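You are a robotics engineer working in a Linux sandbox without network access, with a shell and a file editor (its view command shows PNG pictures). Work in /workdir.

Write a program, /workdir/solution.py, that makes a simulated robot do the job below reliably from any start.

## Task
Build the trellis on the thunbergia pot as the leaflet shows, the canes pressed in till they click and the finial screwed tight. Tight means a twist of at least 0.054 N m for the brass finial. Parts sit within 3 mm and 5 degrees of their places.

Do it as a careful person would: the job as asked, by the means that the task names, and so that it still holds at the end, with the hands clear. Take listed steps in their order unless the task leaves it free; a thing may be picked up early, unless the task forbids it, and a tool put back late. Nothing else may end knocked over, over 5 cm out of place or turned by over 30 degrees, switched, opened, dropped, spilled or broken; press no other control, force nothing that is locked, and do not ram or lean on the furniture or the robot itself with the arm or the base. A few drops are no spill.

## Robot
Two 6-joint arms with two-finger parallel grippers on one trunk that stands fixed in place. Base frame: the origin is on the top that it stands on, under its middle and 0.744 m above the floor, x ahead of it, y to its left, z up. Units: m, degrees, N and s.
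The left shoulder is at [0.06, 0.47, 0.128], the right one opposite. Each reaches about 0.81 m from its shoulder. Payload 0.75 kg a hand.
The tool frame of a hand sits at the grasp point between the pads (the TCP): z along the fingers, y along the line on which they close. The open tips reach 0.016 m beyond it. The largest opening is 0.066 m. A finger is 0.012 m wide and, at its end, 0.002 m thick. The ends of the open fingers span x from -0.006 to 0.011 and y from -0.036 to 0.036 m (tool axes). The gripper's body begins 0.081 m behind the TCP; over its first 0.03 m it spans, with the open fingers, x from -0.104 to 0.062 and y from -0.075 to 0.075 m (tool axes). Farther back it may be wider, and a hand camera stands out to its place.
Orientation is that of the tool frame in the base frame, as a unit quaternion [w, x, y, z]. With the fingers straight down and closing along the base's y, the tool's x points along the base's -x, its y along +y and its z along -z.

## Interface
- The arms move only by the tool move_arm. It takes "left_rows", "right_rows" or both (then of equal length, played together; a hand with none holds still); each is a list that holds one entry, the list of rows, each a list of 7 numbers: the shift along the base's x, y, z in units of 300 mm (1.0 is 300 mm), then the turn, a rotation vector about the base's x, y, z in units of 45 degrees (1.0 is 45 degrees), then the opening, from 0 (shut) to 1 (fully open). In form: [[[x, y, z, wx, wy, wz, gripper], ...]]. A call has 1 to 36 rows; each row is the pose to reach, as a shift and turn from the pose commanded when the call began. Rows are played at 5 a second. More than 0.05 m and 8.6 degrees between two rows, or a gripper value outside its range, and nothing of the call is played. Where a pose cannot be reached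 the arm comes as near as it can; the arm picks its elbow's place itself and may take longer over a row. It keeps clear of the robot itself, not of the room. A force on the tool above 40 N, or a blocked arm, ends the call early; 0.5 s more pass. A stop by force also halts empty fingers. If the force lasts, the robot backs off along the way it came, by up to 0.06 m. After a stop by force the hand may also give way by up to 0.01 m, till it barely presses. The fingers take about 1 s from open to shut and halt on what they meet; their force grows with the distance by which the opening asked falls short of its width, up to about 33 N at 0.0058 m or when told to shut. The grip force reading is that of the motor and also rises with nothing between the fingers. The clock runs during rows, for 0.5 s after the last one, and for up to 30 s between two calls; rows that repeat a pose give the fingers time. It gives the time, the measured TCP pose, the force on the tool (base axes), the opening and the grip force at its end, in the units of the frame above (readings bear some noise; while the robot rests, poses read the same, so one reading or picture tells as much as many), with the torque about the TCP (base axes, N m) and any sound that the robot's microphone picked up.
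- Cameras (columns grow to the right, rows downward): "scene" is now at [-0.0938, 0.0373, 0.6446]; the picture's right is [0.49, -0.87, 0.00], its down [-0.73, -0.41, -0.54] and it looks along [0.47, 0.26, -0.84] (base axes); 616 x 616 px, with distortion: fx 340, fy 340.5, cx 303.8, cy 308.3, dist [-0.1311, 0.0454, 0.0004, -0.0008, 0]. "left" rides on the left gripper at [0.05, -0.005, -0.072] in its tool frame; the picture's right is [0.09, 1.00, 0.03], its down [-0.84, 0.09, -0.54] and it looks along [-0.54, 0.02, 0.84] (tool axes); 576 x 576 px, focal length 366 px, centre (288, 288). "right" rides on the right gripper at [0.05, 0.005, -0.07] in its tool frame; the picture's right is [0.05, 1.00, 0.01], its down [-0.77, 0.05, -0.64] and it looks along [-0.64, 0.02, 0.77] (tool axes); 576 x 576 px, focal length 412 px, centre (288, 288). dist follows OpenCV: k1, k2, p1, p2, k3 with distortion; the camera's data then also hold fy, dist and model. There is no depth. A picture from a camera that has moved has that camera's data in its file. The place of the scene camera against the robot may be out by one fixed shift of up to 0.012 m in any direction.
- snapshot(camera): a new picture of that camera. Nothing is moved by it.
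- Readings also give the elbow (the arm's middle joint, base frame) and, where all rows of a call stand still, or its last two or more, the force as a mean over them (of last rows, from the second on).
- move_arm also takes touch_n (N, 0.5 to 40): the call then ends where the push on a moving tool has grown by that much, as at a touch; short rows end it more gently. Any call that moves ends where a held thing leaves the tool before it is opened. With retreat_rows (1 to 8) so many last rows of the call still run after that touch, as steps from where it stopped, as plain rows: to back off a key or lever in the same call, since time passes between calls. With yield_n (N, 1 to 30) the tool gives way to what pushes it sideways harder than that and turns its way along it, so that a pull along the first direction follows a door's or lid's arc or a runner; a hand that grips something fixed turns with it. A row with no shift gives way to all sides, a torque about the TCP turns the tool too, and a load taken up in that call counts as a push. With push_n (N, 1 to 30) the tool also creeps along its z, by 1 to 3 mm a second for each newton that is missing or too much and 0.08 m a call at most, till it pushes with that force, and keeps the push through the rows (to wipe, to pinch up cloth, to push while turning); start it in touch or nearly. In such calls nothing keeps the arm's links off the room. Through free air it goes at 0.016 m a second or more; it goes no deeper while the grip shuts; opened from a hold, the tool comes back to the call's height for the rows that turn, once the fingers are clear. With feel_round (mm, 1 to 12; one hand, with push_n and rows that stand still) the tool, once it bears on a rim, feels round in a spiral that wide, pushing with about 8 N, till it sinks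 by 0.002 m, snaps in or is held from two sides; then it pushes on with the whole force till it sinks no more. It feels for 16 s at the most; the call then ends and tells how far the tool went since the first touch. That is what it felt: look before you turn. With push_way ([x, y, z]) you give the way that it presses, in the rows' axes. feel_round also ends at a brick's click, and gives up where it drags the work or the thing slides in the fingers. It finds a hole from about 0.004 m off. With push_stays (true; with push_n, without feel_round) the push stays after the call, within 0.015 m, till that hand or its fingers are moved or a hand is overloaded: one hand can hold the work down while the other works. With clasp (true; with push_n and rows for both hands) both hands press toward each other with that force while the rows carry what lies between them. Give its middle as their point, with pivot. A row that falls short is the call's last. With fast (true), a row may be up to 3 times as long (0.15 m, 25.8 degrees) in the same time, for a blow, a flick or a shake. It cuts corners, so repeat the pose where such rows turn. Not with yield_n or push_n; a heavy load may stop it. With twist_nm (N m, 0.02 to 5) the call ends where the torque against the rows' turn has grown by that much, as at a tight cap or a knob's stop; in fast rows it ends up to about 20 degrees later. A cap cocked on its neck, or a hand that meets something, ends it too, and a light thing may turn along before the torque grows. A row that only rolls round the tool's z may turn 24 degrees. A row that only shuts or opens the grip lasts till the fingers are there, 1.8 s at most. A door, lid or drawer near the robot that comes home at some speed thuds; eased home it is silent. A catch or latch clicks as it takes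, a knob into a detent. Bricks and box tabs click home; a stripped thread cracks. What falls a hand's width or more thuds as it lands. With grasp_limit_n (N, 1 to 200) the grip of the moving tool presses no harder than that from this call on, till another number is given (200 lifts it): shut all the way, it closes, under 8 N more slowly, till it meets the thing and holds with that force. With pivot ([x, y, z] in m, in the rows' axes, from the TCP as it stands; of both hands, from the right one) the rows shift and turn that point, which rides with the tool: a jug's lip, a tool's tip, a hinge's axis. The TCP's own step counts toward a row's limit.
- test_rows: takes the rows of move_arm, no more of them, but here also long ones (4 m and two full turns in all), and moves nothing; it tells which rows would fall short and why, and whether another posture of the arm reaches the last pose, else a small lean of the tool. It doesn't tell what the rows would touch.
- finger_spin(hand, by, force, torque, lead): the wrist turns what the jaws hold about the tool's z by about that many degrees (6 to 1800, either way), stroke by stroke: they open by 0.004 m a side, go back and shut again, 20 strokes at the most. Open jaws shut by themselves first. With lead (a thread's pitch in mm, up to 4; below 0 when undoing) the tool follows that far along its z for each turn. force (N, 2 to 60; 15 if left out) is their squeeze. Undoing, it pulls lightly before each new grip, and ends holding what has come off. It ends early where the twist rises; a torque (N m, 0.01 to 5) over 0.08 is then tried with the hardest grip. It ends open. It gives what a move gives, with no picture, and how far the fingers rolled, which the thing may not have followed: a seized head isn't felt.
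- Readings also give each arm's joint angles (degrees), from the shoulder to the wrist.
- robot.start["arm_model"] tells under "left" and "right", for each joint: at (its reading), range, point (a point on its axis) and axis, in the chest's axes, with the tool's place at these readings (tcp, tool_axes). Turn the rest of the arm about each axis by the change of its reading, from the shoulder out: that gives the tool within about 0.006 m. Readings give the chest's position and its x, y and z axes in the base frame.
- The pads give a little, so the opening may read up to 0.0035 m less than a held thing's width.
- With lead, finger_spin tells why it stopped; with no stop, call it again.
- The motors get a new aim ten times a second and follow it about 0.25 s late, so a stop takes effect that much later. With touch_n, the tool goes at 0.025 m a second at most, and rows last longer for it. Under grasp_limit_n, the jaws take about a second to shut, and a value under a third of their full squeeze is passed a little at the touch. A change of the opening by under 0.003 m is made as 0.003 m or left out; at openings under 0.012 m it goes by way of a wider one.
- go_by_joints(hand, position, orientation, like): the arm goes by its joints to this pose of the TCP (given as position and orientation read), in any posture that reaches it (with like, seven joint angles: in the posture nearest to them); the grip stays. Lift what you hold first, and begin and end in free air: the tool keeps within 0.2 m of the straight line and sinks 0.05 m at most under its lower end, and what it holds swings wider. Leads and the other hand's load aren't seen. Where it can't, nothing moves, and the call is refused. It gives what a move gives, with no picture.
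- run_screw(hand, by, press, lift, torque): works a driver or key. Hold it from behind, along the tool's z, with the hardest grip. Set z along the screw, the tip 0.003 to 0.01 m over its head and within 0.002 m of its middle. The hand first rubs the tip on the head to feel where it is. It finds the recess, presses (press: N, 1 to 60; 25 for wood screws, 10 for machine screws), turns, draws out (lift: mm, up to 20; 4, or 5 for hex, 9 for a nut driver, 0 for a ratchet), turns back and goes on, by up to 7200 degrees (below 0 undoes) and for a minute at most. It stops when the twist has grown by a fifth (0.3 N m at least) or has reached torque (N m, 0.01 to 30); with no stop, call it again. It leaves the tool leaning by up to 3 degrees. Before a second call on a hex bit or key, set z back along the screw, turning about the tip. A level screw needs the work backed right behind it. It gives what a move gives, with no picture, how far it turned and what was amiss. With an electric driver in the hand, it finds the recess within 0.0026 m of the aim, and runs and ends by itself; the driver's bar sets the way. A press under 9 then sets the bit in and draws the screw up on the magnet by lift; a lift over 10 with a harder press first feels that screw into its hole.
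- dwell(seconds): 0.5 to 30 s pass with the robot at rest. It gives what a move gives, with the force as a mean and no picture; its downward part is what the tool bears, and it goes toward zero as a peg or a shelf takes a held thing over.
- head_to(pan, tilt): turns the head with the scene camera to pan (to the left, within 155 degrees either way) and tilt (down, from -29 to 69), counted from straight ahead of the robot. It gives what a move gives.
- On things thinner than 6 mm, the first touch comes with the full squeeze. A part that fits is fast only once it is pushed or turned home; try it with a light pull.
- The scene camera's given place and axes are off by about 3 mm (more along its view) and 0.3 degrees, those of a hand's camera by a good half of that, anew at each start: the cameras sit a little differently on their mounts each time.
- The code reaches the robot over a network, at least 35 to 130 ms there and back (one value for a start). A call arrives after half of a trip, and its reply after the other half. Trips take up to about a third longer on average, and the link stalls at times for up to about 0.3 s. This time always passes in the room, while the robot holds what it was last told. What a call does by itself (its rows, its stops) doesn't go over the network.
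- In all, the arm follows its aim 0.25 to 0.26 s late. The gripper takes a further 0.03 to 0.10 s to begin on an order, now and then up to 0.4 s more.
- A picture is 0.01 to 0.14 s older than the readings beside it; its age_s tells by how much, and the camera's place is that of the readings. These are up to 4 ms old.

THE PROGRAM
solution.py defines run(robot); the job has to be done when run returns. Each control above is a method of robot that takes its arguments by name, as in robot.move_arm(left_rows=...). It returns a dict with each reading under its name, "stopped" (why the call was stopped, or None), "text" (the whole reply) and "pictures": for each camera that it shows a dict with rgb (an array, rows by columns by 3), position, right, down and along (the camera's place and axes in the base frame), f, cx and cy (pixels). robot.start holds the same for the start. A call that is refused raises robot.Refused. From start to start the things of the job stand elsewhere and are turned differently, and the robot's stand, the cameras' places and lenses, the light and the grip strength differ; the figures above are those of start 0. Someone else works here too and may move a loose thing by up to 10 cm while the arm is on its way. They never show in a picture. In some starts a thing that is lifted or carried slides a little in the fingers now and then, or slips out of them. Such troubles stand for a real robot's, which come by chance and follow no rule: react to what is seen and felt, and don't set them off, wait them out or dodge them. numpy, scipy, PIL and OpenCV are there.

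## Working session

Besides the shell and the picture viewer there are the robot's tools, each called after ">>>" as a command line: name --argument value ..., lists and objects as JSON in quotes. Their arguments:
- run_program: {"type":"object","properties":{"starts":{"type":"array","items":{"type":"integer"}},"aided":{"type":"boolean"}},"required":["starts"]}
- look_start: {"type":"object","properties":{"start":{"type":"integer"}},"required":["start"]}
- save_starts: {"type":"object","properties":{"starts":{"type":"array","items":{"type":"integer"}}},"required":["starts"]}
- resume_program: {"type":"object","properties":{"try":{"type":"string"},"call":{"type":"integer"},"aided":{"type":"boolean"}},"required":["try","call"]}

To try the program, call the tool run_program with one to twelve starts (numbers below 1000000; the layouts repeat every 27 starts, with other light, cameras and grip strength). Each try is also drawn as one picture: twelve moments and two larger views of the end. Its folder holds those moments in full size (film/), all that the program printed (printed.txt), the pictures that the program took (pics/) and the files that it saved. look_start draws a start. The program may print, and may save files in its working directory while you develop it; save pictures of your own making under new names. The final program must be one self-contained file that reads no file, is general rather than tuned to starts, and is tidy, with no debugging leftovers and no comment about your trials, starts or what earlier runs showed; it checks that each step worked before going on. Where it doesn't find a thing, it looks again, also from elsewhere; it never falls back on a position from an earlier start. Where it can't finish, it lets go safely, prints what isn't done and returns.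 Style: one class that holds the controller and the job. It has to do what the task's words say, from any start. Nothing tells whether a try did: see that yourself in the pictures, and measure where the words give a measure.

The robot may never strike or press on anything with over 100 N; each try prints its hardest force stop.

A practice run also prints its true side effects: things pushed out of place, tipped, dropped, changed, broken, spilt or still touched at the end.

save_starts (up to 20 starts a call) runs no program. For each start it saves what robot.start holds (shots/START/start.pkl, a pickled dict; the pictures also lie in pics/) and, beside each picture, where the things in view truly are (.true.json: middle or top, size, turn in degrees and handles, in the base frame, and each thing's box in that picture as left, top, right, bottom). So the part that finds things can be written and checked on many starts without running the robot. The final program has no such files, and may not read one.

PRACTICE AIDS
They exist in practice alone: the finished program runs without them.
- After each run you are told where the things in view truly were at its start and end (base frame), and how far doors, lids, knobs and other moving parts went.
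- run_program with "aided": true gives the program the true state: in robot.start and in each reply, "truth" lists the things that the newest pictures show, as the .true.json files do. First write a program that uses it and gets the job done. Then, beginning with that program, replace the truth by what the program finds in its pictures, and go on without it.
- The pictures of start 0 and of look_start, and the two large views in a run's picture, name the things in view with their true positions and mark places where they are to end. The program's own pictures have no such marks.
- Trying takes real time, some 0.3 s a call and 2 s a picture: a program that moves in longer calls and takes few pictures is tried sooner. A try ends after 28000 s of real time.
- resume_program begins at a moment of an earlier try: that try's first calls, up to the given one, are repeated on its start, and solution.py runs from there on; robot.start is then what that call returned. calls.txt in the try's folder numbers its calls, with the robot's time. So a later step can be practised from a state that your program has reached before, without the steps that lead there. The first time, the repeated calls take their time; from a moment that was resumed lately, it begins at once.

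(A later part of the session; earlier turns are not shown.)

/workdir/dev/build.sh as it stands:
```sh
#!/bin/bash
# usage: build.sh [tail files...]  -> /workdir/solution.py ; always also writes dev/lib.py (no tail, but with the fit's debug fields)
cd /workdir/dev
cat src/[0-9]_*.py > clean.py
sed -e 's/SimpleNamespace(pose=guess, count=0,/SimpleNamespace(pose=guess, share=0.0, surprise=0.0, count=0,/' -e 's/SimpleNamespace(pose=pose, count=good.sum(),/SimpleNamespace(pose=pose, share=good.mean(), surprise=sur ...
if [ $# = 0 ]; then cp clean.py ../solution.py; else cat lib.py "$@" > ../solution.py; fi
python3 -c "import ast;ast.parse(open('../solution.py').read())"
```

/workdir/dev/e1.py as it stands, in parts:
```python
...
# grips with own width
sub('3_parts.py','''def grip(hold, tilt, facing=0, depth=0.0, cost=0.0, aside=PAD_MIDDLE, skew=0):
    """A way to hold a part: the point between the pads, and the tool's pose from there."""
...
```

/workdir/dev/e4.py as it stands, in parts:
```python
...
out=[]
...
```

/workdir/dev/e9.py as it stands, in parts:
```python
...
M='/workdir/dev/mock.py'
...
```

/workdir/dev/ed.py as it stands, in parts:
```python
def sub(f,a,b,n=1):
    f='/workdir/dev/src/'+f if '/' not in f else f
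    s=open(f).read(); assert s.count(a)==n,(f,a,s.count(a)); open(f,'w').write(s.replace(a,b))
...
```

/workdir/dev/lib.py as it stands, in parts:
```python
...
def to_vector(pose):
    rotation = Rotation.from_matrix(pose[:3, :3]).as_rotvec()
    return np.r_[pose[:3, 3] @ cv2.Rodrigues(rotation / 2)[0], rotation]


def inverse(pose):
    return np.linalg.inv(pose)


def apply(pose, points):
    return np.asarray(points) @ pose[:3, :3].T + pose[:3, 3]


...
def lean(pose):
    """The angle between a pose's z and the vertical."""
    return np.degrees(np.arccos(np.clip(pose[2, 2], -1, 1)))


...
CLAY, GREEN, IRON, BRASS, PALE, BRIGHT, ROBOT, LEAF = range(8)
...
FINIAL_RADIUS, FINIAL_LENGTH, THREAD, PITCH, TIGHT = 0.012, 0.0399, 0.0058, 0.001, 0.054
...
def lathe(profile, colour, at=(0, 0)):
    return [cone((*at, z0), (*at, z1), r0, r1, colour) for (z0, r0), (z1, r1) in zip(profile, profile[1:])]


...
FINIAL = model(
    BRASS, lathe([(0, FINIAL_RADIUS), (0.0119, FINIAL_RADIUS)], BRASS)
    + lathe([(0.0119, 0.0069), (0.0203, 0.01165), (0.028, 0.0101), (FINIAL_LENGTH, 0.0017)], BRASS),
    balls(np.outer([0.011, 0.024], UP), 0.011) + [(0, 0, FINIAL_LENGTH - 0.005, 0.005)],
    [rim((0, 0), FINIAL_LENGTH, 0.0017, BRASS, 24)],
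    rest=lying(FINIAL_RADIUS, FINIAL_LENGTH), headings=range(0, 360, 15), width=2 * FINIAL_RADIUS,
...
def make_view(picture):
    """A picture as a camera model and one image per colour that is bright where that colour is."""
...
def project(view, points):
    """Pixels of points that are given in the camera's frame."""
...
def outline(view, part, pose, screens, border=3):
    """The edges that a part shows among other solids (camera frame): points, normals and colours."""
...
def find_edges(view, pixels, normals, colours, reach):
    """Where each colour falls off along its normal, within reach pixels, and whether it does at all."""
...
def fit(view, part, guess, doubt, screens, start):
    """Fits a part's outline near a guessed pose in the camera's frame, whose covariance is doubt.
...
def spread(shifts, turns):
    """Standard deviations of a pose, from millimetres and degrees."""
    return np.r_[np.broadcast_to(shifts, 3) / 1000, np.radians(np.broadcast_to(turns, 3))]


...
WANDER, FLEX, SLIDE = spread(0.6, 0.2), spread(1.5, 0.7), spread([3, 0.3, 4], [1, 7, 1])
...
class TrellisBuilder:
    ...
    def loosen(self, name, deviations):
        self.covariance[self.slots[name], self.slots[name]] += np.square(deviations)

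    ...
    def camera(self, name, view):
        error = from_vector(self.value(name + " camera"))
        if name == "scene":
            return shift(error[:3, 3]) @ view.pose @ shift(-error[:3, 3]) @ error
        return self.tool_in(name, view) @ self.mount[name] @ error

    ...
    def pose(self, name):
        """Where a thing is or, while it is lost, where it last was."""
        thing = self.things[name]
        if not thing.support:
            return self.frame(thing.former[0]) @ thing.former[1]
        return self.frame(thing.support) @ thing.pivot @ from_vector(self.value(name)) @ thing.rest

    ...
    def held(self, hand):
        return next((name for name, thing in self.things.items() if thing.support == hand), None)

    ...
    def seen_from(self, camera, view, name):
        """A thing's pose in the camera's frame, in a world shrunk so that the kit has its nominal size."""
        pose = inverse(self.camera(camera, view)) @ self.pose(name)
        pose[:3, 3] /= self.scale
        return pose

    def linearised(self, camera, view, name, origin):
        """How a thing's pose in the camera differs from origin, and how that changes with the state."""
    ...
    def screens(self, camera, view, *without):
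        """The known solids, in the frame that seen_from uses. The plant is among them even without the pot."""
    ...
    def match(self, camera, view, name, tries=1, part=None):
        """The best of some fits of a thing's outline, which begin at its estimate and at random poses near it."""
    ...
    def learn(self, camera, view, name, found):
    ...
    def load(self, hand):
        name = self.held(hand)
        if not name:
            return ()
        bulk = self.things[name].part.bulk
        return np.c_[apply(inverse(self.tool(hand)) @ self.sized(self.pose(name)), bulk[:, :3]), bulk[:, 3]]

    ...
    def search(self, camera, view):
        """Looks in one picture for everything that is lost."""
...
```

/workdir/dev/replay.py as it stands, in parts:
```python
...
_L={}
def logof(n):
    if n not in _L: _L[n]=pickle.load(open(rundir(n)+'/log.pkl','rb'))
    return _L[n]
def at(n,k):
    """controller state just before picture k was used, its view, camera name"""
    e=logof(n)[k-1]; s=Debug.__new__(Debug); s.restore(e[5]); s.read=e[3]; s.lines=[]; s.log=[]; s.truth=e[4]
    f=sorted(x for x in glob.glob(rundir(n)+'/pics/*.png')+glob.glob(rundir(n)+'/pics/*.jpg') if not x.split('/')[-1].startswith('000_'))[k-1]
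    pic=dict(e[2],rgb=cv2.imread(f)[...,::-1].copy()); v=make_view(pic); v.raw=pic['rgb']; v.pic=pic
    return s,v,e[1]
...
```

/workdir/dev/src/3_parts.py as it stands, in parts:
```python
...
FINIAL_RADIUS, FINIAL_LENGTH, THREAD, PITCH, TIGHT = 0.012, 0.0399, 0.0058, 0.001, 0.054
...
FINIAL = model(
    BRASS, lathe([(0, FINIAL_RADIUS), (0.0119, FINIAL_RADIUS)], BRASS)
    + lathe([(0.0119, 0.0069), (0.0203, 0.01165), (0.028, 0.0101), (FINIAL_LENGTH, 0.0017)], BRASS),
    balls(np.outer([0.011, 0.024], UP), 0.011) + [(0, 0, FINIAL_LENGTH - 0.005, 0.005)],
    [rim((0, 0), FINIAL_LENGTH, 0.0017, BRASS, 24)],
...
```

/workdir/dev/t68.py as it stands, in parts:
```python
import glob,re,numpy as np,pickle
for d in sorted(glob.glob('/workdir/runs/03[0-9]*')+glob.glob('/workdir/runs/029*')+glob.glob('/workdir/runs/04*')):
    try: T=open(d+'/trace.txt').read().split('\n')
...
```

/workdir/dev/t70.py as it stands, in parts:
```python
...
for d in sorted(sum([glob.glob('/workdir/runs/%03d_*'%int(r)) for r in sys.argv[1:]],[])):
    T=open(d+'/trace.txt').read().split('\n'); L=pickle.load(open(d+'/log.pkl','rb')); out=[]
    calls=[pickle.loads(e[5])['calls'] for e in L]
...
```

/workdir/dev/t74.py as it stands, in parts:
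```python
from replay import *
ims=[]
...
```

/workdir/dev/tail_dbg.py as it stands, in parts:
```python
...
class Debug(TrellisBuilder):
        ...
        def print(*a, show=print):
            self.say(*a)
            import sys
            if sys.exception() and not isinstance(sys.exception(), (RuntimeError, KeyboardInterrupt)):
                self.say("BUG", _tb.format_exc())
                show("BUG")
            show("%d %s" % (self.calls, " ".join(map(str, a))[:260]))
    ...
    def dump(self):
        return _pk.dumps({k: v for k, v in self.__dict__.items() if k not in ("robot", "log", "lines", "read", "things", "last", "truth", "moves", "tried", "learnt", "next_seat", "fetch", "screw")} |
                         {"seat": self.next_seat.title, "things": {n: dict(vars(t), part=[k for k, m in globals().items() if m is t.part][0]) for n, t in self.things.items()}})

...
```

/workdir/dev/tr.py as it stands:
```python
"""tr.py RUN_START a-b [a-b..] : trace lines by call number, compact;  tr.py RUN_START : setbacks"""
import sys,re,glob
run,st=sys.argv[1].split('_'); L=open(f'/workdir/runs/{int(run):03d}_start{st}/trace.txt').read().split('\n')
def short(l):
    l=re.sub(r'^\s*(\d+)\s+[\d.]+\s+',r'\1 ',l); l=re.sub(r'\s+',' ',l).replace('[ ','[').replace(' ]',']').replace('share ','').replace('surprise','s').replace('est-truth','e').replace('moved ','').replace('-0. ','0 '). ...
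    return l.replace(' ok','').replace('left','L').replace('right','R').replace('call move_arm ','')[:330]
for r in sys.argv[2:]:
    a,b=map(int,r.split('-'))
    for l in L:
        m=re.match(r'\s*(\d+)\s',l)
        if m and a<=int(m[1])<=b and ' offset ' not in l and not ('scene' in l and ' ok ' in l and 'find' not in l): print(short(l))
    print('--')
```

View /workdir/dev/m0.png

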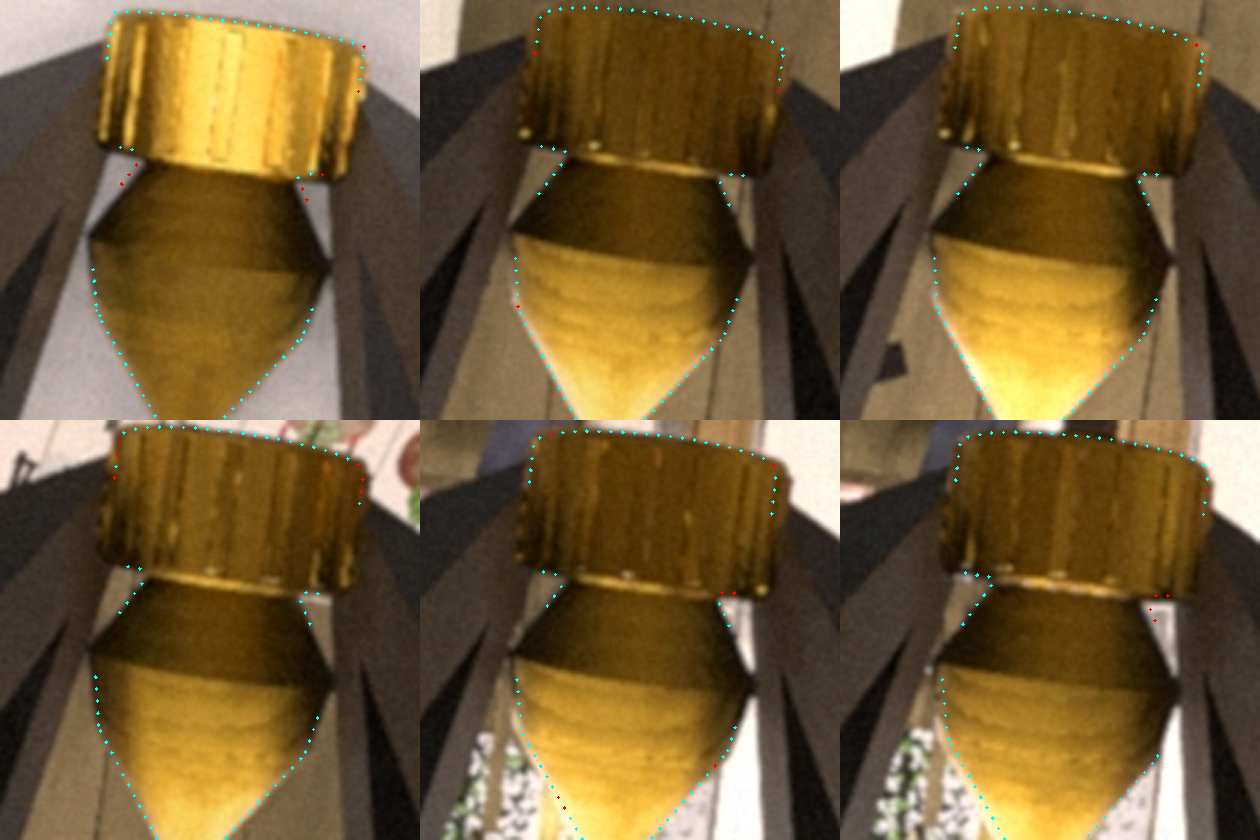

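```bash
cd /workdir/dev && cat > t75.py <<'E'
"""held-finial measurements: each level's merit, the pixel displacement from the firm fit, and the lean against the truth"""
from replay import *
import re,os
runs=sorted(glob.glob('/workdir/runs/03[3-9]*')+glob.glob('/workdir/runs/04*'))
part=sys.argv[1]
for d in runs:
    try: T=open(d+'/trace.txt').read().split('\n')
    except: continue
    rid=str(int(d.split('/')[-1][:3]))+'_'+d.split('start')[1]
    for l in T:
        m=re.search(r'v(\d+) (left|right) (%s.*?) ok share ([\d./]+) '%part,l)
        if not m or '/' not in m[4]: continue
        k=int(m[1]); name=m[3]
        st=pickle.loads(logof(rid)[k-1][5])
        ms=[float(x) for x in m[4].split('/')]
        if max(ms[1:])-ms[0]<0.025: continue
        try: s,v,c=at(rid,k)
        except Exception as e: continue
        if s.held(c)!=name: continue
        firm=s.covariance; guess=s.seen_from(c,v,name); out=[]
        for level,tries in ((0,1),(1,2),(2,6))[:len(ms)]:
            s.covariance=firm.copy(); s.loosen(name,SLIDE*np.repeat([level,level**2],3))
            f=s.match(c,v,name,tries)
            if not f.count: out.append('-'); continue
            dd=to_vector(inverse(f.pose)@guess); st0=s.state.copy(); s.learn(c,v,name,f); ln=lean(s.pose(name)); s.state=st0
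            out.append('%.2f px %.1f d %.1f/%.0f lean %.1f'%(f.merit,np.sqrt(max(0,dd@f.hessian@dd)/150),1e3*np.linalg.norm(dd[:3]),np.degrees(np.linalg.norm(dd[3:5])),ln))
        print(rid,k,m[4],'|',' | '.join(out),'| true',l.split('/')[-1].strip())
    _L.clear()
E
sed -i 's/^from replay import \*/from replay import *\nfrom replay import _L/' t75.py; time python3 t75.py finial 2>&1 | cut -c1-170 | tail -50
```

```text
33_34 84 0.84/0.93 | 0.85 px 1.1 d 0.5/1 lean 0.9 | 0.92 px 1.1 d 1.8/4 lean 3.1 | true 1
33_48 87 0.85/0.90 | 0.86 px 0.3 d 0.3/1 lean 0.5 | 0.88 px 0.9 d 2.5/3 lean 2.1 | true 1
33_48 89 0.84/0.87 | 0.84 px 0.8 d 1.0/2 lean 2.2 | 0.88 px 1.0 d 2.4/3 lean 3.7 | true 0
33_51 116 0.71/0.97 | 0.67 px 0.7 d 0.5/0 lean 1.1 | 0.97 px 6.2 d 2.2/1 lean 2.2 | true 1
33_52 82 0.90/0.94 | 0.90 px 0.6 d 0.2/0 lean 0.4 | 0.94 px 0.6 d 0.3/1 lean 0.8 | true 1
34_58 117 0.90/0.96 | 0.91 px 0.9 d 2.2/4 lean 86.6 | 0.96 px 1.2 d 4.1/6 lean 84.1 | true 90
34_58 122 0.84/0.89 | 0.84 px 1.5 d 0.5/1 lean 91.0 | 0.90 px 1.8 d 5.0/3 lean 86.6 | true 90
34_58 124 0.86/0.93 | 0.86 px 0.3 d 0.1/1 lean 0.7 | 0.94 px 3.2 d 7.4/4 lean 3.9 | true 4
35_82 85 0.77/0.91 | 0.78 px 0.7 d 0.6/1 lean 89.5 | 0.92 px 0.7 d 0.6/2 lean 91.5 | true 90
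35_84 86 0.89/0.92 | 0.89 px 1.6 d 0.8/1 lean 1.3 | 0.93 px 1.7 d 1.0/1 lean 1.4 | true 1
35_85 77 0.88/0.91 | 0.88 px 0.3 d 0.8/0 lean 0.9 | 0.92 px 0.4 d 1.0/1 lean 0.8 | true 1
35_88 89 0.82/0.94 | 0.82 px 3.1 d 1.7/1 lean 1.7 | 0.94 px 5.0 d 2.5/3 lean 2.3 | true 2
36_89 122 0.89/0.92 | 0.92 px 0.6 d 0.3/0 lean 0.9 | 0.91 px 0.7 d 0.4/1 lean 1.0 | true 1
36_91 114 0.73/0.89 | 0.89 px 0.9 d 0.8/1 lean 91.0 | 0.87 px 0.8 d 2.0/3 lean 92.9 | true 90
36_92 127 0.87/0.90 | 0.90 px 1.7 d 1.1/2 lean 3.2 | 0.92 px 1.8 d 1.4/3 lean 4.1 | true 0
40_106 87 0.82/0.89 | 0.82 px 0.8 d 1.9/1 lean 90.7 | 0.88 px 2.2 d 6.9/5 lean 85.4 | true 90
42_121 86 0.84/0.89 | 0.84 px 0.3 d 0.3/1 lean 0.2 | 0.89 px 1.3 d 3.3/6 lean 5.6 | true 0
42_121 98 0.84/0.91 | 0.84 px 0.6 d 0.3/0 lean 1.0 | 0.91 px 0.7 d 0.9/2 lean 2.4 | true 6
42_121 106 0.85/0.93 | 0.87 px 0.5 d 0.2/0 lean 0.5 | 0.93 px 0.6 d 0.4/1 lean 0.8 | true 5
42_121 111 0.89/0.93 | 0.89 px 0.4 d 0.2/0 lean 0.9 | 0.89 px 0.5 d 0.6/1 lean 1.5 | true 7
42_121 116 0.83/0.90 | 0.83 px 0.3 d 0.5/1 lean 1.4 | 0.88 px 0.7 d 3.3/5 lean 5.7 | true 7
42_121 117 0.82/0.89 | 0.82 px 1.0 d 0.6/0 lean 0.8 | 0.88 px 0.9 d 0.7/1 lean 1.5 | true 4
42_127 91 0.86/0.95 | 0.83 px 0.7 d 0.1/2 lean 87.5 | 0.95 px 0.5 d 0.5/1 lean 90.0 | true 89
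42_128 102 0.89/0.93 | 0.25 px 0.2 d 0.5/0 lean 0.7 | 0.32 px 6.9 d 13.9/10 lean 8.6 | true 3
42_132 94 0.82/0.88 | 0.85 px 0.6 d 0.2/0 lean 0.5 | 0.88 px 0.6 d 0.2/1 lean 0.4 | true 0
real	0m21.818s
user	0m25.652s
sys	0m0.996s
```

```bash
cd /workdir/dev && sed -i 's|np.sqrt(max(0,dd@f.hessian@dd)/150)|np.linalg.norm(project(v,apply(f.pose,s.things[name].part.bulk[:,:3]))-project(v,apply(guess,s.things[name].part.bulk[:,:3])),axis=1).max()|' t75.py && python3 t75.py finial 2>&1 | awk -F'|' '{print $1"|"$3"|"$NF}' | cut -c1-100; echo; python3 t75.py cane 2>&1 | cut -c1-170 | tail -30;  python3 tr.py 42_123 36-50 | cut -c1-150
```

```text
33_34 84 0.84/0.93 | 0.92 px 1.4 d 1.8/4 lean 3.1 | true 1
33_48 87 0.85/0.90 | 0.88 px 1.0 d 2.5/3 lean 2.1 | true 1
33_48 89 0.84/0.87 | 0.88 px 1.1 d 2.4/3 lean 3.7 | true 0
33_51 116 0.71/0.97 | 0.97 px 9.5 d 2.2/1 lean 2.2 | true 1
33_52 82 0.90/0.94 | 0.94 px 1.3 d 0.3/1 lean 0.8 | true 1
34_58 117 0.90/0.96 | 0.96 px 1.8 d 4.1/6 lean 84.1 | true 90
34_58 122 0.84/0.89 | 0.90 px 3.2 d 5.0/3 lean 86.6 | true 90
34_58 124 0.86/0.93 | 0.94 px 4.6 d 7.4/4 lean 3.9 | true 4
35_82 85 0.77/0.91 | 0.92 px 1.0 d 0.6/2 lean 91.5 | true 90
35_84 86 0.89/0.92 | 0.93 px 3.3 d 1.0/1 lean 1.4 | true 1
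35_85 77 0.88/0.91 | 0.92 px 1.6 d 1.0/1 lean 0.8 | true 1
35_88 89 0.82/0.94 | 0.94 px 9.0 d 2.5/3 lean 2.3 | true 2
36_89 122 0.89/0.92 | 0.91 px 1.6 d 0.4/1 lean 1.0 | true 1
36_91 114 0.73/0.89 | 0.87 px 2.5 d 2.0/3 lean 92.9 | true 90
36_92 127 0.87/0.90 | 0.92 px 3.4 d 1.4/3 lean 4.1 | true 0
40_106 87 0.82/0.89 | 0.88 px 2.9 d 6.9/5 lean 85.4 | true 90
42_121 86 0.84/0.89 | 0.89 px 2.4 d 3.3/6 lean 5.6 | true 0
42_121 98 0.84/0.91 | 0.91 px 1.7 d 0.9/2 lean 2.4 | true 6
42_121 106 0.85/0.93 | 0.93 px 1.5 d 0.4/1 lean 0.8 | true 5
42_121 111 0.89/0.93 | 0.89 px 1.1 d 0.6/1 lean 1.5 | true 7
42_121 116 0.83/0.90 | 0.88 px 1.8 d 3.3/5 lean 5.7 | true 7
42_121 117 0.82/0.89 | 0.88 px 2.2 d 0.7/1 lean 1.5 | true 4
42_127 91 0.86/0.95 | 0.95 px 1.1 d 0.5/1 lean 90.0 | true 89
42_128 102 0.89/0.93 | 0.32 px 27.4 d 13.9/10 lean 8.6 | true 3
42_132 94 0.82/0.88 | 0.88 px 1.4 d 0.2/1 lean 0.4 | true 0

42_124 62 0.87/0.93 | 0.87 px 5.6 d 2.9/2 lean 1.4 | 0.90 px 5.2 d 3.8/1 lean 0.2 | true 4
42_124 69 0.85/0.91 | 0.85 px 2.5 d 0.6/0 lean 0.6 | 0.88 px 4.0 d 1.4/0 lean 0.8 | true 2
42_124 77 0.89/0.92 | 0.89 px 1.8 d 0.5/0 lean 0.6 | 0.92 px 1.7 d 0.8/1 lean 0.9 | true 1
42_124 78 0.87/0.91 | 0.89 px 1.8 d 0.8/1 lean 1.9 | 0.93 px 2.5 d 1.3/2 lean 3.2 | true 2
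42_125 25 0.86/0.90 | 0.84 px 2.9 d 0.7/0 lean 0.2 | 0.91 px 9.5 d 1.6/3 lean 2.5 | true 1
42_125 46 0.84/0.91 | 0.84 px 1.3 d 0.3/0 lean 1.2 | 0.91 px 2.5 d 2.5/1 lean 1.2 | true 1
42_125 53 0.86/0.90 | 0.87 px 4.0 d 1.1/1 lean 1.1 | 0.92 px 4.2 d 2.5/2 lean 1.3 | true 1
42_125 56 0.89/0.92 | 0.89 px 2.0 d 0.8/1 lean 2.0 | 0.92 px 2.1 d 1.0/1 lean 2.2 | true 2
42_125 61 0.85/0.84/0.88 | 0.86 px 3.1 d 0.2/1 lean 0.9 | 0.86 px 3.3 d 0.7/1 lean 0.9 | 0.85 px 3.3 d 0.5/1 lean 1.0 | true 1
42_126 24 0.88/0.92 | 0.88 px 2.2 d 0.1/0 lean 0.4 | 0.89 px 4.0 d 0.8/0 lean 0.6 | true 0
42_126 52 0.90/0.93 | 0.90 px 2.2 d 0.8/0 lean 0.8 | 0.93 px 2.2 d 2.4/1 lean 1.5 | true 0
42_127 30 0.84/0.84/0.88 | 0.84 px 2.2 d 0.4/0 lean 0.2 | 0.84 px 2.6 d 0.5/0 lean 0.4 | 0.86 px 4.8 d 1.4/0 lean 0.4 | true 1
42_127 39 0.80/0.90 | 0.78 px 5.4 d 2.0/1 lean 1.0 | 0.84 px 18.6 d 2.9/2 lean 2.6 | true 1
42_127 54 0.82/0.85/0.85 | 0.82 px 8.9 d 3.5/3 lean 1.3 | 0.85 px 10.8 d 3.7/6 lean 4.4 | 0.85 px 10.8 d 3.7/6 lean 4.8 | true 3
42_127 60 0.88/0.91 | 0.88 px 1.2 d 0.3/0 lean 0.7 | 0.90 px 1.3 d 0.4/0 lean 0.4 | true 1
42_127 61 0.84/0.87 | 0.84 px 0.9 d 0.1/0 lean 0.6 | 0.84 px 1.0 d 0.1/0 lean 0.7 | true 2
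42_128 21 0.84/0.91 | 0.84 px 1.5 d 0.7/1 lean 0.8 | 0.91 px 6.0 d 1.1/2 lean 1.9 | true 1
42_128 39 0.81/0.88 | 0.51 px 3.0 d 1.0/0 lean 0.9 | 0.84 px 19.3 d 8.0/5 lean 5.4 | true 2
42_128 52 0.84/0.83/0.87 | 0.08 px 2.4 d 0.5/0 lean 0.8 | 0.16 px 30.4 d 12.5/13 lean 13.3 | 0.52 px 163.6 d 73.8/58 lean 58.2 | true 0
42_128 54 0.83/0.85/0.88 | 0.34 px 8.2 d 3.1/2 lean 4.0 | 0.45 px 23.8 d 10.1/8 lean 10.0 | 0.44 px 67.0 d 23.1/16 lean 17.9 | true 2
42_128 78 0.87/0.86/0.91 | 0.33 px 5.1 d 3.6/2 lean 4.2 | 0.88 px 58.7 d 24.6/20 lean 22.5 | 0.90 px 58.6 d 24.5/20 lean 22.5 | true 2
42_129 34 0.88/0.92 | 0.56 px 7.0 d 0.9/1 lean 1.6 | 0.72 px 7.2 d 2.2/2 lean 2.5 | true 1
42_129 51 0.83/0.86 | 0.74 px 1.1 d 0.5/0 lean 0.6 | 0.71 px 1.3 d 0.7/1 lean 1.0 | true 1
42_129 53 0.87/0.86/0.92 | 0.91 px 1.0 d 0.2/0 lean 2.0 | 0.94 px 0.9 d 0.3/0 lean 1.9 | 0.94 px 1.0 d 0.5/0 lean 2.1 | true 2
42_130 20 0.89/0.94 | 0.89 px 3.3 d 1.2/1 lean 0.7 | 0.94 px 11.2 d 2.5/3 lean 2.9 | true 2
42_131 68 0.87/0.92 | 0.87 px 1.3 d 0.3/1 lean 0.6 | 0.92 px 3.0 d 0.9/1 lean 0.7 | true 0
42_131 78 0.85/0.88 | 0.85 px 0.9 d 0.3/0 lean 3.0 | 0.88 px 0.7 d 0.4/0 lean 2.5 | true 2
42_132 21 0.86/0.92 | 0.86 px 2.4 d 0.9/0 lean 0.5 | 0.92 px 5.1 d 3.0/1 lean 0.8 | true 0
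42_132 22 0.87/0.93 | 0.87 px 1.9 d 0.4/0 lean 0.4 | 0.94 px 5.0 d 2.4/0 lean 0.3 | true 0
42_132 39 0.87/0.90 | 0.88 px 6.3 d 2.7/2 lean 2.5 | 0.89 px 6.9 d 2.6/3 lean 3.1 | true 2
37 v013 L cane 4 0.95 n 69 s 1 [0 -0.1 0.3 -0.5 0 -0] | e [5.8 0.3 -0] lean 0.7/1
37 v013 L pot 0.95 n 227 s 0 [0.3 -0.5 0 0 0 -0.1] | e [3.8 -1.1 -2.1] lean 0.2/0
39 settle [-1.1 0.2 3.9] [0 -0.3 3.3]
40 v014 L cane 4 0.89/0.85/0.87 n 74 s 2 [0.2 0.1 0.4 -0.2 0 -0.1] | e [5.2 0.4 0.3] lean 0.5/1
40 v014 L pot 0.92 n 209 s 0 [0 -0.1 0.2 0 0 -0] | e [3.7 -1.2 -2.1] lean 0.2/0
46 settle [-0.9 0.5 -1.5] [-0.5 0.4 -1.2] [-0.8 1 -1.2] [1.2 0 0.2] [-1.3 0 0.5] [-0.7 -0.1 0.8]
48 {'push_n': 10} | F [-1.8, -0.1, 7.2]
50 v015 L pot 0.88/0.88 n 144 s 0 [-0.2 0.1 0.1 0 0 -0] | e [3.7 -1.2 -2.1] lean 0.2/0
50 v015 L cane 4 0.92 n 87 s 5 [0.1 3.3 0 2.6 -0.1 -0.1] | e [5.1 0.2 -1.5] lean 1.9/4
50 Setback with the first cane in the pot: the cane 4 didn't go in
50 RECOVER
--
```

```bash
cd /workdir/runs && for d in 029* 03* 04*; do n=$(grep -h "didn't go in" $d/printed.txt 2>/dev/null | sed 's/^[0-9]* Setback with //' | sort | uniq -c | sed 's/  */ /g' | tr '\n' ';'); [ -n "$n" ] && echo "$d $n"; done | cut -c1-170; ls -d 029* 03* 04* | wc -l; cd ../dev; python3 tr.py 42_124 396-416 | cut -c1-150
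```

```text
031_start30  1 the finial on the crown: the finial didn't go in;
031_start34  10 the crown on the canes: the crown didn't go in; 1 the fourth cane in the pot: the cane 3 didn't go in;
031_start41  7 the third cane in the hoop: the cane 2 didn't go in;
031_start42  1 the first cane in the pot: the cane 4 didn't go in; 10 the third cane in the hoop: the cane 1 didn't go in;
031_start43  7 the fourth cane in the hoop: the cane 0 didn't go in;
031_start46  10 the fourth cane in the hoop: the cane 1 didn't go in; 4 the third cane in the pot: the cane 0 didn't go in;
033_start34  1 the finial on the crown: the finial didn't go in;
033_start46  1 the second cane in the pot: the cane 5 didn't go in;
033_start47  1 the finial on the crown: the finial didn't go in;
033_start49  1 the fourth cane in the pot: the cane 5 didn't go in;
033_start51  1 the first cane in the pot: the cane 4 didn't go in;
034_start66  1 the first cane in the pot: the cane 5 didn't go in;
034_start74  1 the first cane in the pot: the cane 1 didn't go in;
036_start89  1 the finial on the crown: the finial didn't go in;
036_start96  2 the third cane in the pot: the cane 2 didn't go in;
042_start121  5 the finial on the crown: the finial didn't go in;
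042_start123  1 the first cane in the pot: the cane 4 didn't go in;
99
399 settle [2.3 0.6 -0.1] [0.1 0.9 0.9] [0.5 1.2 0.8] [-1 -1 -1.5] [-0.8 -0.6 1.7] [0.9 0.5 -0.7]
401 {'push_n': 12} | F [2.7, -6.2, 14.9]
403 v086 L pot 0.90/0.90 n 87 s 0 [0.1 0 -0.2 0.1 -0.1 0] | e [5.5 2.6 -1.2] lean 0.2/0
403 v086 L hoop 0.82/0.88 n 225 s 3 [0.2 0.1 2.1 -1 -1.4 0.1] | e [6.7 2.2 -3.7] lean 1.3/2
403 v086 L crown 0.87/0.93 n 567 s 1 [0.8 0.4 0 0.7 -0.9 0] | e [7.9 1.8 -3] lean 0.5/1
404 opening 30.5 -> 30.6 0.3
405 settle [1.3 -2.7 -5.8]
406 v087 L pot 0.88/0.91 n 87 s 0 [0.2 0.1 -0.3 0 0 -0] | e [5.5 2.6 -1.2] lean 0.2/0
406 v087 L hoop 0.90 n 257 s 2 [-0.4 0.3 -0.9 0.3 0.3 0] | e [5.5 3.4 -2.5] lean 0.9/0
406 v087 L crown 0.90 n 531 s 1 [0.6 -0.5 -0.5 0.7 0.6 0.1] | e [6.9 2.9 -1.5] lean 0.3/0
406 STEP the finial on the crown
406 travel L [25 114 119] tilt 0 q [95 3 107 2 72 38]
408 v088 L find finial table merit 0.73 n 41 of 13 [37 92 5] | e [6.1 0.2 -1] lean 90.0/90
408 travel L [33 104 64] tilt 19 q [86 3 121 23 47 -101]
411 v089 L finial FAIL 0.06/0.09/0.11 n 7 s 0 [0 0 0 0 0 0] | e [2.1 -96.8 -1] lean 90.0/90
411 Setback with the finial on the crown: the finial doesn't show where it was
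411 RECOVER
412 opening 44.5 -> 44.5 0.1
413 settle [-0.2 1.9 -1.4]
416 v090 scene finial FAIL 0.00/0.00/0.00 n 0 s 0 [0 0 0 0 0 0] | e [2.2 -96.8 -1] lean 90.0/90
416 v090 scene find finial table merit 0.90 n 35 of 8 [41 191 5] | e [6.4 2.4 -1] lean 90.0/90
416 STEP the finial on the crown
416 travel L [48 215 119] tilt 0 q [92 -15 127 2 70 -10]
--
```

```bash
cd /workdir/dev && python3 - <<'E'
s=open('replay.py').read()
s=s.replace("if not x.split('/')[-1].startswith('000_'))[k-1]","if not x.split('/')[-1].startswith('000_'))\n    f=sorted(f,key=lambda x:int(x.split('/')[-1].split('_')[0]))[k-1]")
open('replay.py','w').write(s)
E
cat > t76.py <<'E'
"""collect close views of the finial with a well-known tilt"""
from replay import *
from replay import _L
import re
out=[]
for d in sorted(glob.glob('/workdir/runs/03[3-9]*')+glob.glob('/workdir/runs/04*')):
    try: T=open(d+'/trace.txt').read().split('\n')
    except: continue
    rid=str(int(d.split('/')[-1][:3]))+'_'+d.split('start')[1]
    prev=None
    for l in T:
        m=re.search(r'v(\d+) (left|right) finial ok',l)
        if not m: continue
        try: s,v,c=at(rid,int(m[1]))
        except Exception: continue
        sup=s.things['finial'].support; pose=s.seen_from(c,v,'finial')
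        if sup=='crown': break
        if pose[2,3]<0.125:
            sl=s.linearised(c,v,'finial',pose)[1]
            out.append(dict(rid=rid,k=int(m[1]),sup=sup,first=prev=='table',pic=v.pic,pose=pose,doubt=sl@s.covariance@sl.T,screens=s.screens(c,v,'finial','block','leaflet','pot'),cam=s.camera(c,v),true=float(l.split('/')[-1])))
        prev=sup
    _L.clear()
pickle.dump(out,open('/tmp/fin.pkl','wb')); print(len(out),sum(o['sup']=='table' for o in out))
E
python3 t76.py; cat > t77.py <<'E'
from replay import *
D=pickle.load(open('/tmp/fin.pkl','rb')); R=[]
for o in D:
    if not (o['sup']=='table' or o['first']): continue
    ang=np.degrees(np.arccos(-o['pose'][:3,2]@o['pose'][:3,3]/np.linalg.norm(o['pose'][:3,3])))
    if not 55<ang<110: continue
    v=make_view(o['pic']); f=fit(v,FINIAL,o['pose'],o['doubt']+np.diag(spread(0.3,0.2)**2),o['screens'],np.zeros(6))
    if f.merit<0.8: continue
    p,n,c=outline(v,FINIAL,f.pose,o['screens']); P=apply(f.pose,p); px=project(v,P); g,fd=find_edges(v,px,n,c,4)
    r=((g-px)*n).sum(1)*P[:,2]/v.focal[0]*1e3
    ax=project(v,apply(f.pose,[[0,0,0],[0,0,.01]])); ax=(ax[1]-ax[0])/np.linalg.norm(ax[1]-ax[0])
    R.append(np.c_[p[:,2]*1e3,n@ax,r,np.hypot(p[:,0],p[:,1])*1e3][fd])
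print(len(R)); R=np.vstack(R)
for name,sel in [('foot',(R[:,0]<.01)&(R[:,1]<-.7)),('collar top',(abs(R[:,0]-11.9)<.01)&(R[:,1]>.7)),('tip',(R[:,0]>39.8))]+[('z%d'%z,(R[:,0]>z+.02)&(R[:,0]<z+1.85)) for z in range(0,40,2)]:
    if sel.sum()>5: print(name,sel.sum(),np.percentile(R[sel,2],[25,50,75]).round(2))
E
python3 t77.py
```

```text
415 94
154
foot 3691 [-0.07  0.02  0.11]
collar top 801 [-0.01  0.2   0.45]
tip 762 [-0.22 -0.06  0.02]
z0 481 [-0.13  0.03  0.17]
z2 389 [-0.1   0.04  0.19]
z4 327 [-0.09  0.04  0.18]
z6 300 [-0.17  0.03  0.16]
z8 287 [-0.12  0.04  0.22]
z10 290 [-0.14  0.04  0.25]
z12 86 [-0.45 -0.31 -0.16]
z14 412 [-0.28 -0.15 -0.02]
z16 458 [-0.22 -0.04  0.07]
z18 380 [-0.22  0.01  0.12]
z20 840 [0.   0.19 0.35]
z22 447 [0.03 0.23 0.36]
z24 536 [0.04 0.22 0.33]
z26 553 [-0.03  0.14  0.27]
z28 624 [-0.07 -0.01  0.09]
z30 646 [-0.09 -0.01  0.07]
z32 632 [-0.07 -0.01  0.06]
z34 635 [-0.06  0.    0.08]
z36 627 [-0.05  0.01  0.09]
z38 636 [-0.06  0.02  0.09]
```

```bash
cd /workdir/dev && cat > t77.py <<'E'
from replay import *
import copy
D=pickle.load(open('/tmp/fin.pkl','rb')); S=[]
for o in D:
    if not (o['sup']=='table' or o['first']): continue
    ang=np.degrees(np.arccos(-o['pose'][:3,2]@o['pose'][:3,3]/np.linalg.norm(o['pose'][:3,3])))
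    if 50<ang<115: o['v']=make_view(o['pic']); o['ang']=ang; S.append(o)
def mk(ct,nr,bz,br,z2,r2,R=12):
    p=copy.copy(FINIAL); m=1e-3
    p.solids=lathe([(0,R*m),(ct*m,R*m)],BRASS)+lathe([(ct*m,nr*m),(bz*m,br*m),(z2*m,r2*m),(FINIAL_LENGTH,.0017)],BRASS); return p
def ev(par,prof=False):
    part=mk(*par); R=[]; M=[]; E=[]
    for o in S:
        v=o['v']; base=o['doubt']+np.diag(spread(0.3,0.2)**2)
        f=fit(v,part,o['pose'],base,o['screens'],np.zeros(6)); M.append(f.merit)
        if f.merit<0.8: continue
        if o['first']:
            g=fit(v,part,f.pose,np.diag(spread(3,[7,7,1])**2),o['screens'],np.zeros(6))
            if g.merit>0.8: E.append((lean(o['cam']@g.pose)-o['true'],1e3*(np.linalg.norm(g.pose[:3,3])-np.linalg.norm(f.pose[:3,3])),g.merit-f.merit))
        p,n,c=outline(v,part,f.pose,o['screens']); P=apply(f.pose,p); px=project(v,P); g,fd=find_edges(v,px,n,c,4)
        r=((g-px)*n).sum(1)*P[:,2]/v.focal[0]*1e3
        ax=project(v,apply(f.pose,[[0,0,0],[0,0,.01]])); ax=(ax[1]-ax[0])/np.linalg.norm(ax[1]-ax[0])
        R.append(np.c_[p[:,2]*1e3,n@ax,r][fd])
    R=np.vstack(R); E=np.array(E)
    print(par,'merit %.3f'%np.mean(M),len(E),'loose: tilt, dist, gain mean',E.mean(0).round(2),'sd',E.std(0).round(2))
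    print('   ',*[('%s:%.2f'%(name,np.median(R[sel,2]))) for name,sel in [('foot',(R[:,0]<.01)&(R[:,1]<-.7)),('ct',(abs(R[:,0]-par[0])<.01)&(R[:,1]>.7)),('tip',(R[:,0]>39.8))]+[('%d'%z,(R[:,0]>z+.4)&(R[:,0]<z+1.85)) for z in (2,8,*range(12,34,2),36)] if sel.sum()>5])
for a in sys.argv[1:]: ev(eval(a))
E
python3 t77.py "(11.9,6.9,20.3,11.65,28,10.1)" "(12.15,6.6,20.3,11.92,27.5,10.45)"
```

```text
(11.9, 6.9, 20.3, 11.65, 28, 10.1) merit 0.931 154 loose: tilt, dist, gain mean [-0.78  0.27  0.01] sd [2.04 1.08 0.02]
    foot:0.02 ct:0.20 tip:-0.06 2:0.04 8:0.06 12:-0.33 14:-0.13 16:-0.04 18:0.01 20:0.18 22:0.23 24:0.22 26:0.12 28:-0.01 30:-0.02 32:-0.01 36:0.01
(12.15, 6.6, 20.3, 11.92, 27.5, 10.45) merit 0.933 154 loose: tilt, dist, gain mean [-0.66  0.25  0.  ] sd [1.62 1.07 0.02]
    foot:0.01 ct:0.07 tip:-0.08 2:0.04 8:0.04 12:-0.04 14:-0.03 16:-0.05 18:-0.08 20:-0.01 22:0.01 24:-0.01 26:0.00 28:0.01 30:-0.01 32:-0.01 36:0.00
```

```bash
cd /workdir/dev && python3 t77.py "(12.2,6.6,20.45,11.92,27.5,10.45)" "(12.2,6.6,20.45,11.92,27.5,10.45,12.08)" && python3 - <<'E'
from ed import *
sub('3_parts.py','''    BRASS, lathe([(0, FINIAL_RADIUS), (0.0119, FINIAL_RADIUS)], BRASS)
    + lathe([(0.0119, 0.0069), (0.0203, 0.01165), (0.028, 0.0101), (FINIAL_LENGTH, 0.0017)], BRASS),
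''','''    BRASS, lathe([(0, FINIAL_RADIUS), (0.0122, FINIAL_RADIUS)], BRASS)
    + lathe([(0.0122, 0.0066), (0.0204, 0.0119), (0.0275, 0.01045), (FINIAL_LENGTH, 0.0017)], BRASS),
''')
E
./build.sh tail_dbg.py; python3 t75.py finial 2>&1 | cut -c1-130; sed -n 96,108p tail_dbg.py | cut -c1-160
```

```text
(12.2, 6.6, 20.45, 11.92, 27.5, 10.45) merit 0.936 155 loose: tilt, dist, gain mean [-0.73  0.25  0.  ] sd [1.63 1.11 0.02]
    foot:0.01 ct:0.06 tip:-0.05 2:0.03 8:0.06 12:-0.08 14:0.00 16:-0.01 18:-0.04 20:0.01 22:-0.00 24:-0.01 26:0.01 28:0.02 30:0.00 32:-0.00 36:0.01
(12.2, 6.6, 20.45, 11.92, 27.5, 10.45, 12.08) merit 0.934 154 loose: tilt, dist, gain mean [-0.72  0.23  0.01] sd [1.59 1.13 0.02]
    foot:0.01 ct:0.04 tip:-0.06 2:0.04 8:0.03 12:-0.02 14:0.01 16:-0.01 18:-0.03 20:0.02 22:-0.00 24:-0.01 26:0.00 28:0.02 30:0.00 32:0.00 36:0.01
33_34 84 0.84/0.93 | 0.91 px 1.6 d 0.8/2 lean 1.2 | 0.93 px 1.6 d 1.9/3 lean 2.6 | true 1
33_48 87 0.85/0.90 | 0.84 px 0.7 d 0.3/1 lean 0.7 | 0.93 px 1.0 d 2.7/4 lean 3.2 | true 1
33_48 89 0.84/0.87 | 0.90 px 1.2 d 1.1/2 lean 3.0 | 0.92 px 0.7 d 2.4/4 lean 4.7 | true 0
33_51 116 0.71/0.97 | 0.73 px 2.1 d 0.5/0 lean 1.1 | 0.93 px 9.7 d 2.3/1 lean 2.1 | true 1
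33_52 82 0.90/0.94 | 0.93 px 1.0 d 0.2/1 lean 0.6 | 0.95 px 1.3 d 0.4/2 lean 1.7 | true 1
34_58 117 0.90/0.96 | 0.97 px 0.9 d 0.3/0 lean 89.4 | 0.97 px 1.4 d 3.2/5 lean 84.8 | true 90
34_58 122 0.84/0.89 | 0.82 px 2.7 d 0.4/1 lean 90.0 | 0.89 px 3.2 d 5.1/4 lean 85.8 | true 90
34_58 124 0.86/0.93 | 0.84 px 0.9 d 0.2/1 lean 1.0 | 0.94 px 5.1 d 7.8/4 lean 3.6 | true 4
35_82 85 0.77/0.91 | 0.96 px 1.0 d 0.5/2 lean 91.3 | 0.96 px 1.0 d 0.6/2 lean 91.8 | true 90
35_84 86 0.89/0.92 | 0.90 px 3.1 d 0.6/1 lean 1.6 | 0.94 px 3.4 d 0.8/2 lean 2.2 | true 1
35_85 77 0.88/0.91 | 0.94 px 1.2 d 0.5/1 lean 0.8 | 0.90 px 1.7 d 0.3/2 lean 1.5 | true 1
35_88 89 0.82/0.94 | 0.81 px 9.3 d 1.8/1 lean 1.6 | 0.93 px 9.1 d 2.3/2 lean 1.7 | true 2
36_89 122 0.89/0.92 | 0.95 px 1.3 d 0.2/1 lean 1.5 | 0.93 px 1.3 d 0.6/2 lean 1.8 | true 1
36_91 114 0.73/0.89 | 0.95 px 2.1 d 0.6/1 lean 90.6 | 0.90 px 2.5 d 2.1/3 lean 93.1 | true 90
36_92 127 0.87/0.90 | 0.92 px 2.9 d 0.9/2 lean 2.4 | 0.95 px 3.2 d 1.1/2 lean 3.0 | true 0
40_106 87 0.82/0.89 | 0.82 px 1.7 d 2.1/1 lean 90.0 | 0.84 px 2.8 d 7.2/4 lean 86.1 | true 90
42_121 86 0.84/0.89 | 0.93 px 1.4 d 0.2/2 lean 0.9 | 0.93 px 1.8 d 2.4/5 lean 4.0 | true 0
42_121 98 0.84/0.91 | 0.90 px 1.2 d 0.5/0 lean 1.2 | 0.91 px 1.8 d 2.6/4 lean 4.3 | true 6
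42_121 106 0.85/0.93 | 0.90 px 1.3 d 0.3/1 lean 0.9 | 0.94 px 1.6 d 0.4/1 lean 1.0 | true 5
42_121 111 0.89/0.93 | 0.92 px 0.5 d 0.6/1 lean 1.4 | 0.95 px 0.9 d 1.7/2 lean 2.8 | true 7
42_121 116 0.83/0.90 | 0.87 px 0.7 d 0.8/1 lean 2.0 | 0.90 px 1.5 d 1.3/3 lean 4.1 | true 7
42_121 117 0.82/0.89 | 0.87 px 1.9 d 0.4/0 lean 0.9 | 0.91 px 2.4 d 1.3/1 lean 1.3 | true 4
42_127 91 0.86/0.95 | 0.97 px 1.3 d 0.6/2 lean 91.1 | 0.96 px 1.5 d 0.7/3 lean 92.1 | true 89
42_128 102 0.89/0.93 | 0.88 px 0.7 d 0.4/0 lean 0.8 | 0.89 px 1.6 d 0.7/2 lean 1.1 | true 3
42_132 94 0.82/0.88 | 0.84 px 1.4 d 0.5/0 lean 1.0 | 0.86 px 1.4 d 0.7/0 lean 0.9 | true 0

    def measure(self, camera, view, name, *a, **k):
        before = self.seen_from(camera, view, name)
        self.tried = []
        ok = super().measure(camera, view, name, *a, **k)
        fs, self.tried = self.tried, None
        f = fs[np.argmax([x.merit - 0.04 * i for i, x in enumerate(fs)])]
        d = to_vector(inverse(before) @ self.seen_from(camera, view, name)) * MM
        self.say("  v%03d" % getattr(view, "number", 0), camera, name, "ok" if ok else "FAIL", "share %s n %d surprise %.0f" % ("/".join("%.2f" % x.merit for x 
        self.draw(view, f)
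        return ok

    def versus(self, name):
```

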